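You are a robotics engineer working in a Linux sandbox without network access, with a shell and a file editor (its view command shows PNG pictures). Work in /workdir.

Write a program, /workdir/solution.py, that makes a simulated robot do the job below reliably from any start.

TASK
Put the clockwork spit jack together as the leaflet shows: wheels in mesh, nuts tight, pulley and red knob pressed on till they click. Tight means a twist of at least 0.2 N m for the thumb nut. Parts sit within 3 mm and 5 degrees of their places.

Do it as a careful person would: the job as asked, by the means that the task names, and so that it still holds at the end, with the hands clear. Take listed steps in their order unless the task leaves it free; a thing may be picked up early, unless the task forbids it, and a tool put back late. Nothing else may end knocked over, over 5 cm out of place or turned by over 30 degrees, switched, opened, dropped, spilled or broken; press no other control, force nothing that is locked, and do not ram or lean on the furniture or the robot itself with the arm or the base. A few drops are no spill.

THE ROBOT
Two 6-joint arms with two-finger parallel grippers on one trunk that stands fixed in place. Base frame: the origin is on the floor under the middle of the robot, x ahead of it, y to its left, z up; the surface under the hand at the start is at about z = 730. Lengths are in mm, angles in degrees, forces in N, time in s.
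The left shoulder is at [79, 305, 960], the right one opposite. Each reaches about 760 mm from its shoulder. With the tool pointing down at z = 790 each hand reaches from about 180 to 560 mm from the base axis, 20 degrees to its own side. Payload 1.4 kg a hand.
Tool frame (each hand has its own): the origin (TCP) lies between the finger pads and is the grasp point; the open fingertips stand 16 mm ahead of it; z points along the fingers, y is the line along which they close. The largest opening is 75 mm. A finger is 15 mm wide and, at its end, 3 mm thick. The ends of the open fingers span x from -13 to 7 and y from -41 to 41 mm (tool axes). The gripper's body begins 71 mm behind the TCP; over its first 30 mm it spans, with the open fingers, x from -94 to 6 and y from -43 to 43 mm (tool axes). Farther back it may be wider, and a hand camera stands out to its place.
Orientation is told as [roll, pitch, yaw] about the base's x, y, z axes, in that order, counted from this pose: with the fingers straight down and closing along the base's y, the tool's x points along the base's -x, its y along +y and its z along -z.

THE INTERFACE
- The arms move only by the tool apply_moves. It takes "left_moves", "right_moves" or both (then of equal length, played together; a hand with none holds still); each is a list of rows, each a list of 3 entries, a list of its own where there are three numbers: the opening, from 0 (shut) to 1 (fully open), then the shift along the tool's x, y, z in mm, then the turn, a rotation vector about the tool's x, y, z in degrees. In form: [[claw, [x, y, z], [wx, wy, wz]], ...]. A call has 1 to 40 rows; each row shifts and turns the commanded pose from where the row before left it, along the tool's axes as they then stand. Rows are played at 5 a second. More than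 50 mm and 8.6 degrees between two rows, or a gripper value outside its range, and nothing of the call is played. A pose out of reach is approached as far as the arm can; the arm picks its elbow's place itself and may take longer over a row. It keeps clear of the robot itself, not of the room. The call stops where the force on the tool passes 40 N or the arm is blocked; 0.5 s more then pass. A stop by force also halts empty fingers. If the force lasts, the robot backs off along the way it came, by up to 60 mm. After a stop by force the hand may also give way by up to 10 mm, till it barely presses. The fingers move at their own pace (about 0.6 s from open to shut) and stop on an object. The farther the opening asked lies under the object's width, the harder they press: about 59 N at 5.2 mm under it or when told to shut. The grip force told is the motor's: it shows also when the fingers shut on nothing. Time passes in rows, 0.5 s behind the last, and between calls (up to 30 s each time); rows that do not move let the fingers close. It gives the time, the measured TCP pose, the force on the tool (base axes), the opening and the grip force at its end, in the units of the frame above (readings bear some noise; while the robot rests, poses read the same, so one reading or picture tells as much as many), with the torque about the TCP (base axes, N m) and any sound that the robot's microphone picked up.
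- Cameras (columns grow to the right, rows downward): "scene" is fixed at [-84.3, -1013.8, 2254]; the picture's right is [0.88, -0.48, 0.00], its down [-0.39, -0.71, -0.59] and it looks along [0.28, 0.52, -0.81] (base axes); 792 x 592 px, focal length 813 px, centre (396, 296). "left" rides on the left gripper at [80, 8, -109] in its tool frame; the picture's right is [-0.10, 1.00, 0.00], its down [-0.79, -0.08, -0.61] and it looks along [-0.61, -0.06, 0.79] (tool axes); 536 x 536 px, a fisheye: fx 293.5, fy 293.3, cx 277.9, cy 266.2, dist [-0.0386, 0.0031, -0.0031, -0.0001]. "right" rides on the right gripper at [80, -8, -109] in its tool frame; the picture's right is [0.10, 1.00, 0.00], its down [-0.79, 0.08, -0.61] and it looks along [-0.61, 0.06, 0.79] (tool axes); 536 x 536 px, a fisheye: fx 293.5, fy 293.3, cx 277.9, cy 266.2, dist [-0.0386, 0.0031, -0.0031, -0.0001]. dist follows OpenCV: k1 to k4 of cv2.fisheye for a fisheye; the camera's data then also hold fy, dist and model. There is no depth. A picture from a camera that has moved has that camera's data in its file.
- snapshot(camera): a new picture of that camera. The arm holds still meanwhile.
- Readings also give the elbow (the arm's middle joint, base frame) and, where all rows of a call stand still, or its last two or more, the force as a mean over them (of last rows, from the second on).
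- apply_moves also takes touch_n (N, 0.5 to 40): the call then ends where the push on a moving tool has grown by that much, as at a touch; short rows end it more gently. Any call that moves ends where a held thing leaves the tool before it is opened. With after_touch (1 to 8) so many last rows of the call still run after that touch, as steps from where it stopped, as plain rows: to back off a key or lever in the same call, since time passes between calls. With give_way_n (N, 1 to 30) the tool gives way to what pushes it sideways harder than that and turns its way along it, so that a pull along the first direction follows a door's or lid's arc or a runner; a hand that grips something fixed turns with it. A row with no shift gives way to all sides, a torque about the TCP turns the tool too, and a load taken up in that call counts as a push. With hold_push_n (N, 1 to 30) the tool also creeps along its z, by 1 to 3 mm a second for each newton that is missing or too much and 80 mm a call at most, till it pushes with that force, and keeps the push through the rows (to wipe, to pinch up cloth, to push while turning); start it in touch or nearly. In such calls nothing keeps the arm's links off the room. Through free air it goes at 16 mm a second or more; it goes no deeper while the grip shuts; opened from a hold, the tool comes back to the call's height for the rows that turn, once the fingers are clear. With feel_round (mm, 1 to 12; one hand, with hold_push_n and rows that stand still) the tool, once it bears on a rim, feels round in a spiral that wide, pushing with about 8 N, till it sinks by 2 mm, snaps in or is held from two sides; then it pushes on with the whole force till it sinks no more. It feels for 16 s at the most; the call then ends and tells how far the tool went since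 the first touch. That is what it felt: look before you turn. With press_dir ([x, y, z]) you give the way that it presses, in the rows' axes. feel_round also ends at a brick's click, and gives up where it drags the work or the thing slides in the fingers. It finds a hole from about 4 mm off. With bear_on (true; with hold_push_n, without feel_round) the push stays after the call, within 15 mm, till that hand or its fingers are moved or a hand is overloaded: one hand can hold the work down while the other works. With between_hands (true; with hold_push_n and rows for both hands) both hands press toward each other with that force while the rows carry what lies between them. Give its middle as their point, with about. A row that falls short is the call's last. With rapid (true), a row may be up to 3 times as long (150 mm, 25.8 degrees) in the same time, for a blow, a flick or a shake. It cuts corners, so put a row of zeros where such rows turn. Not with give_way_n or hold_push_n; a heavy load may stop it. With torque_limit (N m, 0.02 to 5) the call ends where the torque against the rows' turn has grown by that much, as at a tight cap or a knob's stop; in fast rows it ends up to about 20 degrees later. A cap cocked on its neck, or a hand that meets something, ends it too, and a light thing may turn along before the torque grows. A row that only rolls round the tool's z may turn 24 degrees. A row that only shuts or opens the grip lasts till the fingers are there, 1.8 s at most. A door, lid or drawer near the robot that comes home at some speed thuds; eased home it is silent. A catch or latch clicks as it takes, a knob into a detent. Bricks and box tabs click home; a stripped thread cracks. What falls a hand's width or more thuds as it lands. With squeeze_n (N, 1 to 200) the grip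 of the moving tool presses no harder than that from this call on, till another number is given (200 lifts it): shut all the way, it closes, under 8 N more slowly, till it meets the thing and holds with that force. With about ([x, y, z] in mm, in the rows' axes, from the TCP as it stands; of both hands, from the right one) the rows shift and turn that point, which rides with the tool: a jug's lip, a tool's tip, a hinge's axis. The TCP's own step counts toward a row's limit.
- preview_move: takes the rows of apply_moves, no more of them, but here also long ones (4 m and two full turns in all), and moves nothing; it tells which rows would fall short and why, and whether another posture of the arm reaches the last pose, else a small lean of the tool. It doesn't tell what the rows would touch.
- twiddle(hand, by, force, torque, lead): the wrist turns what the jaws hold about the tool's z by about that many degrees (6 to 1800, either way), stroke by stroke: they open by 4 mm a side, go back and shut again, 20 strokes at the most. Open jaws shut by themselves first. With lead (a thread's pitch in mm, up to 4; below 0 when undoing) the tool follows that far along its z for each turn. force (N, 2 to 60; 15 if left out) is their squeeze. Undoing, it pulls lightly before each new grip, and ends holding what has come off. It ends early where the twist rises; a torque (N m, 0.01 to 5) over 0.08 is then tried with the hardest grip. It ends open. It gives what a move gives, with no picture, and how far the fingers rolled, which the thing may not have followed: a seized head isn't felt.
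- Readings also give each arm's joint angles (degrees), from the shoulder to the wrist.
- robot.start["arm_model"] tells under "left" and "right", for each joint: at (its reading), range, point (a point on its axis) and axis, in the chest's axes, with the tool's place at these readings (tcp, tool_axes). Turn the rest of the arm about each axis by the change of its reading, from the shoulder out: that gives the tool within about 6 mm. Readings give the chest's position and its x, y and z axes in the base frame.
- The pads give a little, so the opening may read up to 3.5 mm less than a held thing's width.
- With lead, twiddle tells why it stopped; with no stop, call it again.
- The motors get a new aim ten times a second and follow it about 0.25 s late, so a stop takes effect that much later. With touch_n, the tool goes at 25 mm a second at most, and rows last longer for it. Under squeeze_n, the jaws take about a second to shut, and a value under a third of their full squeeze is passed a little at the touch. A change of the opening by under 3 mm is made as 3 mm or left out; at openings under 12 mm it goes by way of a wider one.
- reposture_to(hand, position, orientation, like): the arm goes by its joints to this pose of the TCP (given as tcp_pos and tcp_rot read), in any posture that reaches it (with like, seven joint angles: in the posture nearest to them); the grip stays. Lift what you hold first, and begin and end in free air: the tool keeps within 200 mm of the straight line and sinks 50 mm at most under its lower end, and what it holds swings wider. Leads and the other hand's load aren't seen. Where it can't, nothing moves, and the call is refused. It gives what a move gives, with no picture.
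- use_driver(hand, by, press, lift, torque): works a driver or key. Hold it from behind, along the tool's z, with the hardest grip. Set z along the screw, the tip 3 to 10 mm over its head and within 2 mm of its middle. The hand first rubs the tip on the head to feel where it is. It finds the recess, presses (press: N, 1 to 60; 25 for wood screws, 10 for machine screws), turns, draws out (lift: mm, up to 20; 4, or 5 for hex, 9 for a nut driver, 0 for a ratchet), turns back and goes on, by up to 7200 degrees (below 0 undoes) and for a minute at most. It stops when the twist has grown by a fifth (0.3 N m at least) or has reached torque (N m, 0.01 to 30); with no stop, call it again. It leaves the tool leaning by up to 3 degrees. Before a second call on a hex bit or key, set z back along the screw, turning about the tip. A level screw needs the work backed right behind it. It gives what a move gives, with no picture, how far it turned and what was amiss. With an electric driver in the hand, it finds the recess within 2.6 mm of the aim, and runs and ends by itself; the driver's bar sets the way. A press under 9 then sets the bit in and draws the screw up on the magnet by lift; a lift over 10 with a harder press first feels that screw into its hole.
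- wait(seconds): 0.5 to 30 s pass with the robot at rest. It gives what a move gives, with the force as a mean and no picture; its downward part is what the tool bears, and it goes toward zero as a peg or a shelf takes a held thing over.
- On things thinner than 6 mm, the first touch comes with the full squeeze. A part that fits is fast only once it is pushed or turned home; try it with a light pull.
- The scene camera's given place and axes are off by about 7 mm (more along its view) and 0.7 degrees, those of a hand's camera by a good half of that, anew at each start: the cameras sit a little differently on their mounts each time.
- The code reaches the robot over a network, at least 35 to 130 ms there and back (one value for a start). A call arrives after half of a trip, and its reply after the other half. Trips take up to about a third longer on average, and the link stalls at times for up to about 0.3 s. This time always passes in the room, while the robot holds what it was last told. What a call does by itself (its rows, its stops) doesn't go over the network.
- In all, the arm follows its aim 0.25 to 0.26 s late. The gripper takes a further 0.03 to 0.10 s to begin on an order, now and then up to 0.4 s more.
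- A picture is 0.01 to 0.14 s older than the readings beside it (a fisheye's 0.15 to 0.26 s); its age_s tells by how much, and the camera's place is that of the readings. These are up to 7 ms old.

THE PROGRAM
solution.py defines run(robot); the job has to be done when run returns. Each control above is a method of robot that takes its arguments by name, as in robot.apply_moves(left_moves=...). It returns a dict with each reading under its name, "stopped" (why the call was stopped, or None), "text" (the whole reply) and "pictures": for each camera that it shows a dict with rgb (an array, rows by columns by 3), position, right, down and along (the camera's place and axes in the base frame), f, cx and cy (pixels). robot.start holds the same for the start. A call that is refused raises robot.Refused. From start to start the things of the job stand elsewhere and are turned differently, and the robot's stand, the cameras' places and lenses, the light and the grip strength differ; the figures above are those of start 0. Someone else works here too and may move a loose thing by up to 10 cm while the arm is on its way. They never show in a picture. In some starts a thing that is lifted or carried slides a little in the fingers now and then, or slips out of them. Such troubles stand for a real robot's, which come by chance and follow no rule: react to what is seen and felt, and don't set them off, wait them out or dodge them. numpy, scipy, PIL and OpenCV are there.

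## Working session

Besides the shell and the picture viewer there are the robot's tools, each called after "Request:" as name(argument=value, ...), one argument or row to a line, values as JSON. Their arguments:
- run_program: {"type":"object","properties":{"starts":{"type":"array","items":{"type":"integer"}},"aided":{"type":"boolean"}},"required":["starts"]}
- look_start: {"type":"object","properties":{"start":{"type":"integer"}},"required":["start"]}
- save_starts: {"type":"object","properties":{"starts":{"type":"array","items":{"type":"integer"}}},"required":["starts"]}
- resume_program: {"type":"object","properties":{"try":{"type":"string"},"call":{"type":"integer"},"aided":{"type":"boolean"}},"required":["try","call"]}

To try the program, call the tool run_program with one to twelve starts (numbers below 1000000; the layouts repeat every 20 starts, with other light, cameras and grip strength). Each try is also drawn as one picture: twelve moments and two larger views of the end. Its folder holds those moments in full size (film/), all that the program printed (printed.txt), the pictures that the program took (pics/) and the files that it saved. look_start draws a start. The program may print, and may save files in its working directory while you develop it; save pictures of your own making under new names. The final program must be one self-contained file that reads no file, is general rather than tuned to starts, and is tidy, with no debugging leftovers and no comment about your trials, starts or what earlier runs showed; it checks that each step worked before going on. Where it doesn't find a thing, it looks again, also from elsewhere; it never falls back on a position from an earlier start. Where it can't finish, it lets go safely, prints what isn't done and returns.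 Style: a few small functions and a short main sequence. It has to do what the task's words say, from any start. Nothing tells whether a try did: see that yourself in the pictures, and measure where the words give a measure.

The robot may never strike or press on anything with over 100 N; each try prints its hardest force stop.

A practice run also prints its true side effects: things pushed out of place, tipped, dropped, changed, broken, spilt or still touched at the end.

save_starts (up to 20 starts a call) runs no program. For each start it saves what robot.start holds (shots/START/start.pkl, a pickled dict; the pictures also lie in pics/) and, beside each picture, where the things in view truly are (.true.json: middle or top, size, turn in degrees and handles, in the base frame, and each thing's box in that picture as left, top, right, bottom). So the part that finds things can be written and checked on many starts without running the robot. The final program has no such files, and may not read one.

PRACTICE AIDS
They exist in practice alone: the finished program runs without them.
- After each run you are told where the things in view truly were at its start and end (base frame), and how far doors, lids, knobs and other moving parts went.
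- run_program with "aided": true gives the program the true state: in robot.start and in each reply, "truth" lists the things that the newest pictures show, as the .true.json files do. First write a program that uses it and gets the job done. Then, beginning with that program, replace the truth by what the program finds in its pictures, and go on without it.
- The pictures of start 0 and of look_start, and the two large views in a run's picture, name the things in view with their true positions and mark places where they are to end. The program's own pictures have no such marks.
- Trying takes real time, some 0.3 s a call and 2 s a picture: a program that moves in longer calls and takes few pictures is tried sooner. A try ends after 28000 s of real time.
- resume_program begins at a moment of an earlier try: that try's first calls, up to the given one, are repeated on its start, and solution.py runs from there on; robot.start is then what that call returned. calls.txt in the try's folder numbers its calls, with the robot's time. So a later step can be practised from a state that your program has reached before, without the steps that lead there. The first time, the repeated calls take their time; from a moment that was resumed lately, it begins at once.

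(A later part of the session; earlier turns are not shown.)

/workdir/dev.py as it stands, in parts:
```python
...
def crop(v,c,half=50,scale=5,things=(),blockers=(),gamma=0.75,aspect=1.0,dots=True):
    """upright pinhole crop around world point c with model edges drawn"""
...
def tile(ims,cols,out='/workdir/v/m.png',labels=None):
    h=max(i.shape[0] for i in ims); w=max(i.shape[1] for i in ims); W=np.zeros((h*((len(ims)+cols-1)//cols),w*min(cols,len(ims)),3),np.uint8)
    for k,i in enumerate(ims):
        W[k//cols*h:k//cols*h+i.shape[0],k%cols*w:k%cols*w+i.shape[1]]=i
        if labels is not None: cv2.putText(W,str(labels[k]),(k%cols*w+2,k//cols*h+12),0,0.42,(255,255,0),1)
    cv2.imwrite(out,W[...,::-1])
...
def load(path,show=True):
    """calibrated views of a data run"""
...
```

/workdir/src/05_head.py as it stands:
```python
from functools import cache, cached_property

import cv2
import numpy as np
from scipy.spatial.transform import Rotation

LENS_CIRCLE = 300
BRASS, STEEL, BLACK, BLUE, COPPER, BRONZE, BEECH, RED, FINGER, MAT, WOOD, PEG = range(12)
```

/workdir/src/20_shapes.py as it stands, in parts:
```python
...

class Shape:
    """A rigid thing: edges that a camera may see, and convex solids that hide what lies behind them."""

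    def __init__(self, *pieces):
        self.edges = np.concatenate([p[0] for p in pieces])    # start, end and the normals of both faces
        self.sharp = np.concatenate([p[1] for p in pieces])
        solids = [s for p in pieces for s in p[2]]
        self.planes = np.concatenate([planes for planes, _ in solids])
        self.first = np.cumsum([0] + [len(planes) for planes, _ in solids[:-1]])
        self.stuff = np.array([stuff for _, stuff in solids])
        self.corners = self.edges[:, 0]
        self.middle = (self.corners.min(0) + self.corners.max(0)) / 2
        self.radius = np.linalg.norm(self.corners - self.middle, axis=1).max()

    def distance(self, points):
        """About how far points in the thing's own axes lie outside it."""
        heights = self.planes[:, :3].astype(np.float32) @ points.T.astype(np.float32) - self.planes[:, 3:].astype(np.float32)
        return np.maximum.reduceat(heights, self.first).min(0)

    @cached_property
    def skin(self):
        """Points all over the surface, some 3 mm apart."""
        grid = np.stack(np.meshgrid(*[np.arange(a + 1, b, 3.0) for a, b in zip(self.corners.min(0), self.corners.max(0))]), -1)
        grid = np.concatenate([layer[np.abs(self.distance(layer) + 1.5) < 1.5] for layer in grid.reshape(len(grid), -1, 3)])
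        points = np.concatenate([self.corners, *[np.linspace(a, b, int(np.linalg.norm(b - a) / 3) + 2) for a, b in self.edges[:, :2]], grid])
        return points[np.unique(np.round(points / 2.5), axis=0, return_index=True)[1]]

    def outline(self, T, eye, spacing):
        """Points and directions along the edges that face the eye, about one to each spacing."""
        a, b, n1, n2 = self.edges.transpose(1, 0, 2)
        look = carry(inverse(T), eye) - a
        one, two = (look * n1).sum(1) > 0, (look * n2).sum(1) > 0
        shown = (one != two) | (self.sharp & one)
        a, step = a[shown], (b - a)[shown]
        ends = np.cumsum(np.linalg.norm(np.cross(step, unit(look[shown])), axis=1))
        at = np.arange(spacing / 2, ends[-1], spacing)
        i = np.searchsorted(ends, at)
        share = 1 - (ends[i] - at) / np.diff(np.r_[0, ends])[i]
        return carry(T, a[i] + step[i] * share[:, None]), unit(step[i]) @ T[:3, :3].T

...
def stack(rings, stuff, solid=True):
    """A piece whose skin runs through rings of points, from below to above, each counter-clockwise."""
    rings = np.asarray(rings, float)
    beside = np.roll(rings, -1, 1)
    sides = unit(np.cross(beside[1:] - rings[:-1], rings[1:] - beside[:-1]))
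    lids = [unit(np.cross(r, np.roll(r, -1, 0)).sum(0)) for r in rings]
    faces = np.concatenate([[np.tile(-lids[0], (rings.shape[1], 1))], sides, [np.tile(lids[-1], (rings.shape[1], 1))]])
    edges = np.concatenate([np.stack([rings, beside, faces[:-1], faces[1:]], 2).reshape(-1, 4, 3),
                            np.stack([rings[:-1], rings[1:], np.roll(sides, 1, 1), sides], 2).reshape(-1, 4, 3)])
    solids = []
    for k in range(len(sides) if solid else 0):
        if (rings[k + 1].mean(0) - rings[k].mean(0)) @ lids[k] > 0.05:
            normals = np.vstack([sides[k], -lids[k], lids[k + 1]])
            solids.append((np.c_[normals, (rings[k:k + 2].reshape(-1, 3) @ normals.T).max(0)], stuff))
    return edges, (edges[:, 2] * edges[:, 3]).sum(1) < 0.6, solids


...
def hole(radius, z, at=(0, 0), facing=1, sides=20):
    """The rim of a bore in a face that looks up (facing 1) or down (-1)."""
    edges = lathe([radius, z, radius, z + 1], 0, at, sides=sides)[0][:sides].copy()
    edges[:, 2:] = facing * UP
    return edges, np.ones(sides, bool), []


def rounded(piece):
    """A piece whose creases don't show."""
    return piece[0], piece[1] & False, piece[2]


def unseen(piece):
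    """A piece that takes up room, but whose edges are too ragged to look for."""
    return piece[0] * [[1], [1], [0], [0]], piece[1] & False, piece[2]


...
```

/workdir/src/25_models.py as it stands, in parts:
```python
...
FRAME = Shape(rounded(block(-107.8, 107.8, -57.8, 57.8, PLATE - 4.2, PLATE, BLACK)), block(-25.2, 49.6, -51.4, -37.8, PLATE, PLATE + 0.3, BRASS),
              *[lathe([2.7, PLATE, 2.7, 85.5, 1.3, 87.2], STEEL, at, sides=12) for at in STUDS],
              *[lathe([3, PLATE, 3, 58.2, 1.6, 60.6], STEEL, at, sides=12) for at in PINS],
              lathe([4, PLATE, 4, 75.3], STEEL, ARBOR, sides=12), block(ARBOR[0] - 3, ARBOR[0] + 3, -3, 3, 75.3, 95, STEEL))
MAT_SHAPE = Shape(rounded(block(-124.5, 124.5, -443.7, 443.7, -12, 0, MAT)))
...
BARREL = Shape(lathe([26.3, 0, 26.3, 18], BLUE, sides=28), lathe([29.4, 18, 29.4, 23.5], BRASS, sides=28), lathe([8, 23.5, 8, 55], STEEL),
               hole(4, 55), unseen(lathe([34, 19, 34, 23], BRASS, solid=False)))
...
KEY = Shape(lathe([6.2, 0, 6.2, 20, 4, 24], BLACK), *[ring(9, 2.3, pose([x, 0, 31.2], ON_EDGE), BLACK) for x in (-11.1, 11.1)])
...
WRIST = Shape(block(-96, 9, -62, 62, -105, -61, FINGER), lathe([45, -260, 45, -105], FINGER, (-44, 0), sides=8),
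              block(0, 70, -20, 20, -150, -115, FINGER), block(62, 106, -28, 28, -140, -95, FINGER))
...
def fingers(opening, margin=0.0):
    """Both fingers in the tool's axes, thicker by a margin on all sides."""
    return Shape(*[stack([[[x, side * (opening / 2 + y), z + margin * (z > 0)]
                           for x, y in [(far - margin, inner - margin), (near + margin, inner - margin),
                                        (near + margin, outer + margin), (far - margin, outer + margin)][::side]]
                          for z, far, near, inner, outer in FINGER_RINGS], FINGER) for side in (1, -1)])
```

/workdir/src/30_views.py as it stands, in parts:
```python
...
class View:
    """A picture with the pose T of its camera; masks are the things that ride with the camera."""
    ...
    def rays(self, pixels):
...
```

View /workdir/v/m.png

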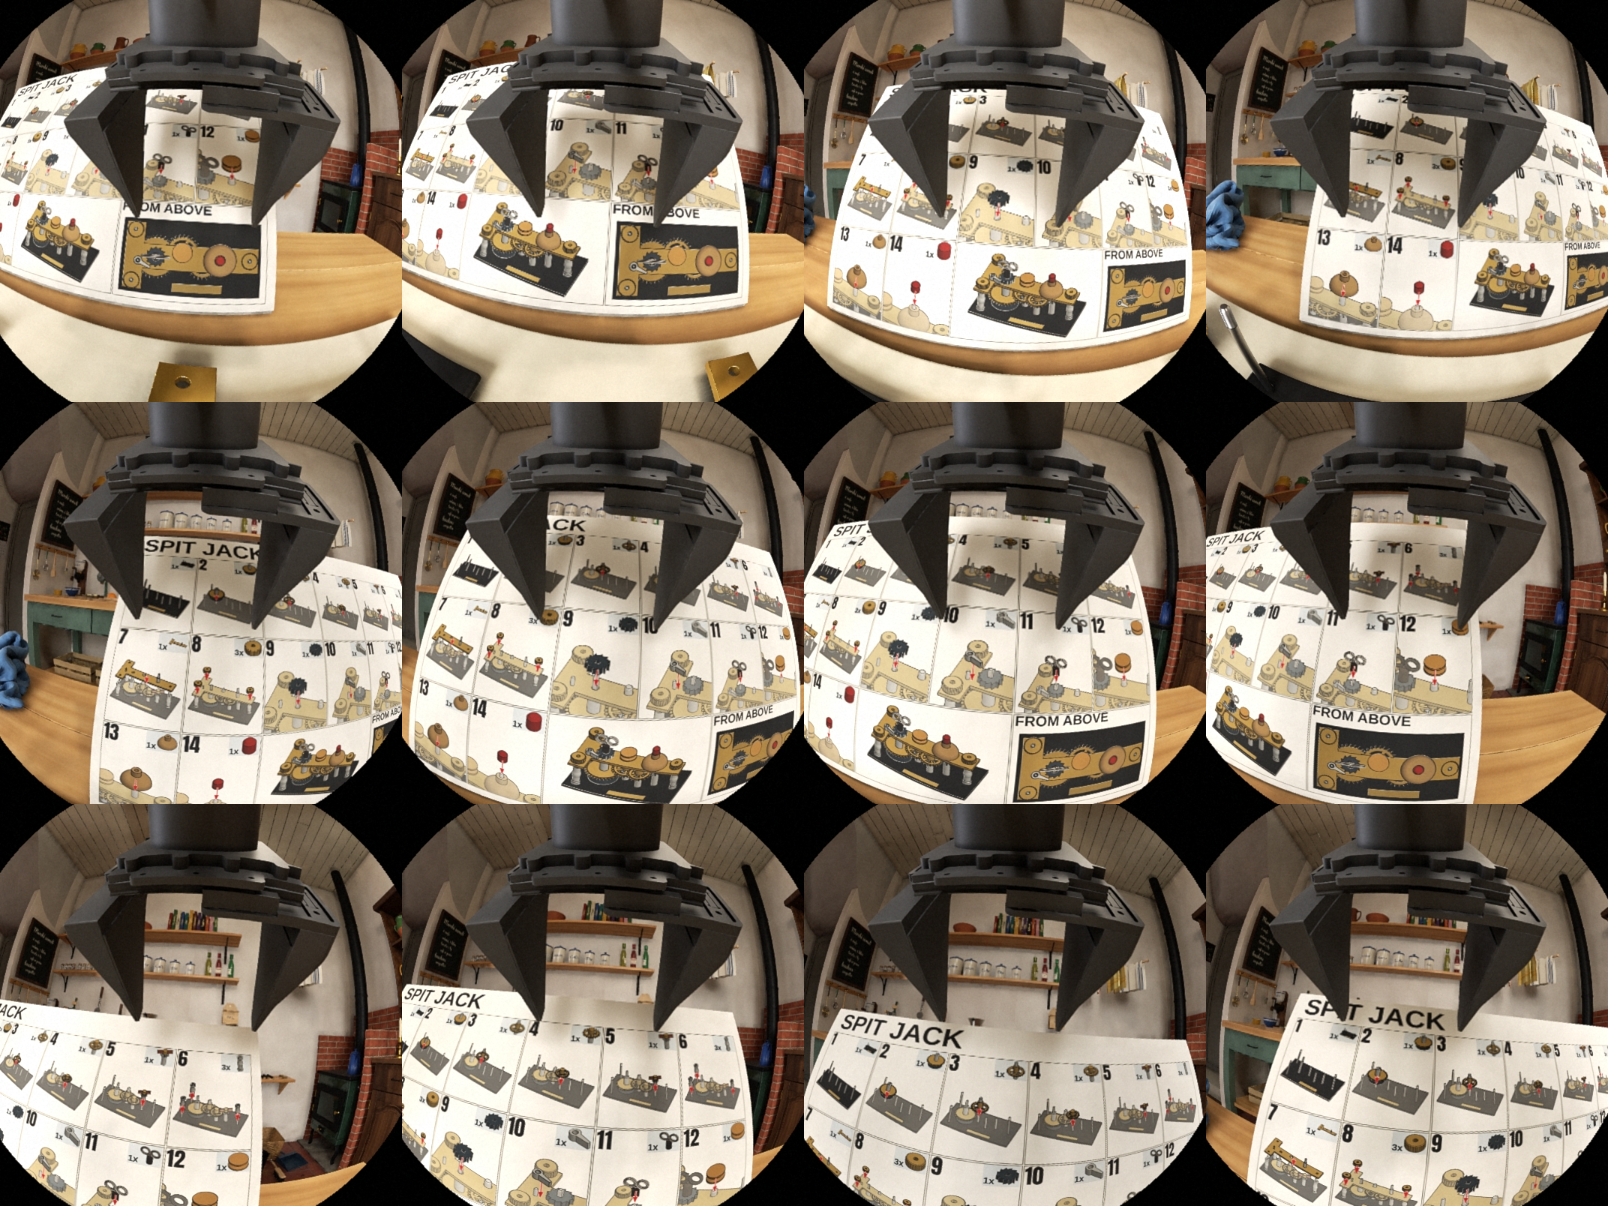

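```bash
cd /workdir && cat > _t.py <<'E'
from dev import *
ims=[]
for n in ('003','005'):
    d=json.load(open(f'runs/003_start0/pics/{n}_right.json')); d=d.get('camera',d); d['rgb']=cv2.imread(f'runs/003_start0/pics/{n}_right.png')[...,::-1].copy()
    v=View(d)
    px=np.array([535-(205/.75),535-(258/.75)]) if n=='003' else np.array([535-((690-402)/.75),535-(258/.75)])
    c=v.eye+v.rays(px)*150
    im=crop(v,c,38,10,aspect=1.7,gamma=1)
    ims.append(im)
tile(ims[:1],1); cv2.imwrite('v/above.png',ims[0][...,::-1])
E
python3 _t.py; sed -n 40,70p runs/010_start13/log.txt | cut -c1-200; tail -3 runs/010_start13/calls.txt | cut -c1-300
```

```text
[52] ## 20 [-4.5  1.2  1.6  0.5  1.3  0. ] [-3.5  4.  -4.9]
[53] apply l 1  [496.0, -29.9, 792.3] F [-2.2, 3.2, -6.5] M [-0.2, -0.08, -0.01] w 40.5 57.7 left joints allow a turn about the tool's z of: [130.0, -110.0]
[53] ## 30 [-9.3  4.   2.2  1.4  2.8  0.3] [-2.2  3.2 -6.5]
[54] apply l 1  [486.4, -23.9, 792.8] F [-4.8, 6.1, -6.7] M [-0.56, 0.02, 0.19] w 40.7 57.3 left joints allow a turn about the tool's z of: [130.0, -110.0]
[54] ## 40 [-19.1   9.5   3.2   2.6   5.3   0.7] [-4.8  6.1 -6.7]
[55] apply l 1  [478.8, -19.8, 793.2] F [-3.8, 3.5, -9.5] M [-0.35, -0.12, 0.06] w 40.7 57.8 left joints allow a turn about the tool's z of: [130.0, -110.0]
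[55] ## 50 [-26.5  13.6   4.    4.    7.4   0.8] [-3.8  3.5 -9.5]
[56] apply l 1  [477.3, -18.6, 795.8] F [-7.1, 5.7, -13.7] M [-0.14, -0.11, -0.01] w 40.5 58.3 left joints allow a turn about the tool's z of: [130.0, -110.0]
[56] ## 60 [-28.   14.6   6.8   4.6   8.3   0.8] [ -7.1   5.7 -13.7]
[57] apply l 1  [479.4, -19.8, 807.3] F [-4.5, 3.6, -12.1] M [-0.12, -0.09, -0.01] w 40.5 58.6 left joints allow a turn about the tool's z of: [130.0, -110.0]
[57] ## 70 [-26.3  13.4  17.4   4.5   8.2   0.7] [ -4.5   3.6 -12.1]
[58] ## 0.1949501241140227 [-32.5  16.4  17.8   3.3   4.5   0.7]
56 158.7 s apply_moves
57 159.5 s apply_moves
58 159.6 s snapshot
```

View /workdir/v/m.png

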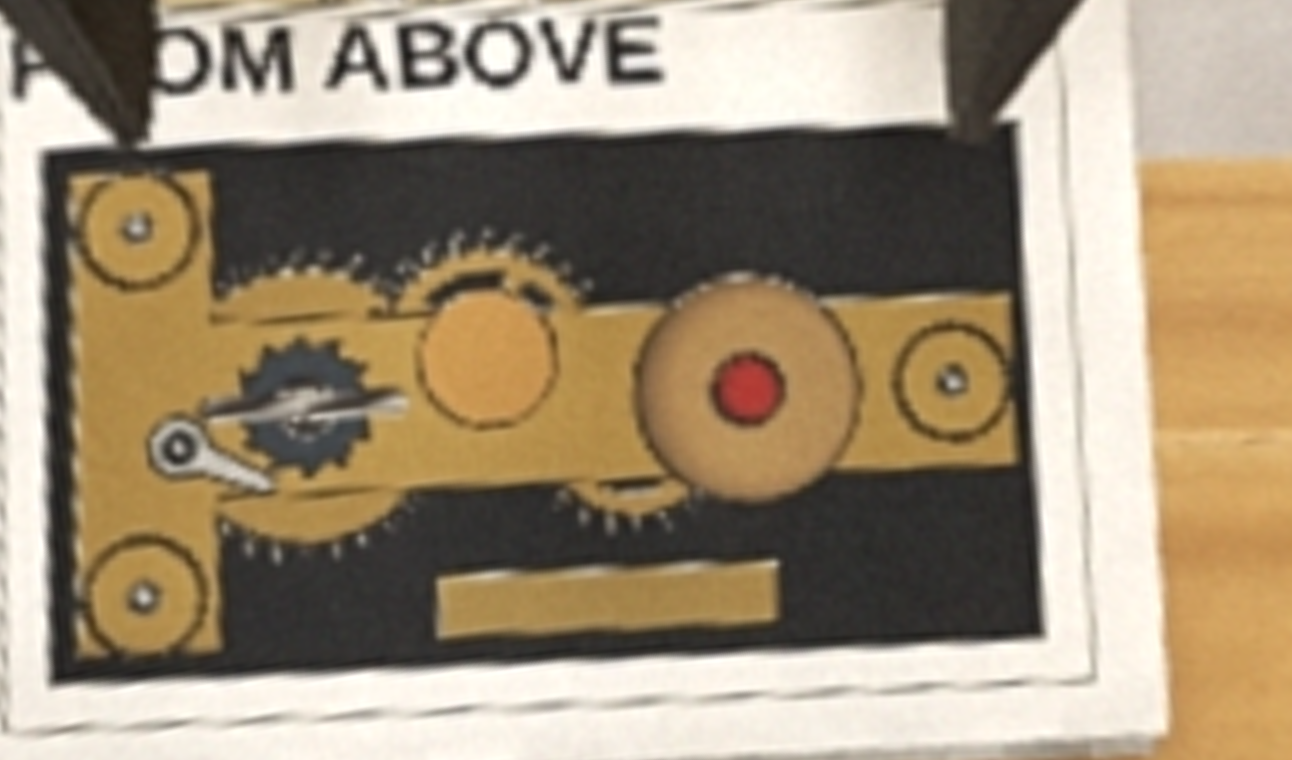

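```bash
cd /workdir
python3 - <<'E'
import re
s=open('src/20_shapes.py').read()
s=s.replace('''class Shape:
    """A rigid thing: edges that a camera may see, and convex solids that hide what lies behind them."""

    def __init__(self, *pieces):
        self.edges = np.concatenate([p[0] for p in pieces])    # start, end and the normals of both faces
        self.sharp = np.concatenate([p[1] for p in pieces])
        solids = [s for p in pieces for s in p[2]]
''','''Piece = namedtuple("Piece", "edges sharp solids patches")    # an edge: its ends and the normals of both its faces


class Shape:
    """A rigid thing: edges that a camera may see, convex solids that hide what lies behind them, and a skin."""

    def __init__(self, *pieces):
        self.edges, self.sharp = np.concatenate([p.edges for p in pieces]), np.concatenate([p.sharp for p in pieces])
        self.patches, solids = [q for p in pieces for q in p.patches], [s for p in pieces for s in p.solids]
''')
a=s.index('    @cached_property\n    def skin'); b=s.index('    def outline')
s=s[:a]+'''    @cache
    def skin(self, spacing):
        """Points all over the surface, about so far apart."""
        def between(a, b):
            return np.linspace(a, b, int(np.linalg.norm(b - a, axis=-1).max() / spacing) + 2)

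        points = np.concatenate([self.corners, *[between(*between(*patch).transpose(1, 0, 2)).reshape(-1, 3) for patch in self.patches]])
        return points[np.unique(np.round(points / spacing) @ [1, 2e3, 4e6], return_index=True)[1]].astype(np.float32)

'''+s[b:]
s=s.replace('''    return edges, (edges[:, 2] * edges[:, 3]).sum(1) < 0.6, solids
''','''    closed = np.concatenate([0 * rings[:1] + rings[0].mean(0), rings, 0 * rings[:1] + rings[-1].mean(0)])
    pairs = np.stack([closed, np.roll(closed, -1, 1)], 2)
    return Piece(edges, (edges[:, 2] * edges[:, 3]).sum(1) < 0.6, solids, np.stack([pairs[:-1], pairs[1:]], 2).reshape(-1, 2, 2, 3))
''')
s=s.replace("sides=sides)[0][:sides].copy()","sides=sides).edges[:sides]").replace("return edges, np.ones(sides, bool), []","return Piece(edges, np.ones(sides, bool), [], [])")
s=s.replace("return piece[0], piece[1] & False, piece[2]","return piece._replace(sharp=piece.sharp & False)")
s=s.replace("return piece[0] * [[1], [1], [0], [0]], piece[1] & False, piece[2]","return rounded(piece)._replace(edges=piece.edges * [[1], [1], [0], [0]])")
open('src/20_shapes.py','w').write(s)
s=open('src/05_head.py').read()
s="from collections import namedtuple\n"+s
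open('src/05_head.py','w').write(s)
E
cat > _t.py <<'E'
from dev import *
for n,S in [('frame',FRAME),('mat',MAT_SHAPE),('barrel',BARREL),('key',KEY),('wrist',WRIST),('fing',fingers(30))]:
    t=time.time(); print(n,len(S.skin(1.0)),len(S.skin(4.0)),len(S.skin(14.0)),time.time()-t)
# leaflet position relative to the mat
for s in (0,3,4,7,9,16):
    th=[t for c in ['scene','left','right'] for t in json.load(open(f'shots/{s}/pics/000_{c}.true.json'))['things']]
    print(s,set(t['name'] for t in th)-set(['jack frame','spring barrel','large wheel','small wheel','fan fly','steel pillar','brass bridge','ratchet','steel pawl','winding key','bronze bell','thumb nut']))
ims=[cv2.resize(cv2.imread(f'shots/{s}/pics/000_scene.png')[...,::-1][60:560,130:792],None,fx=.6,fy=.6,interpolation=cv2.INTER_AREA) for s in range(20)]
tile(ims,5,labels=range(20))
E
python3 _t.py
```

```text
frame 63077 3820 213 0.05365896224975586
mat 467714 29234 2470 0.2428147792816162
barrel 20538 1145 81 0.03237295150756836
key 2707 173 13 0.03194260597229004
wrist 120273 7949 622 0.020941495895385742
fing 22388 1424 144 0.007352113723754883
0 set()
3 set()
4 set()
7 set()
9 set()
16 set()
```

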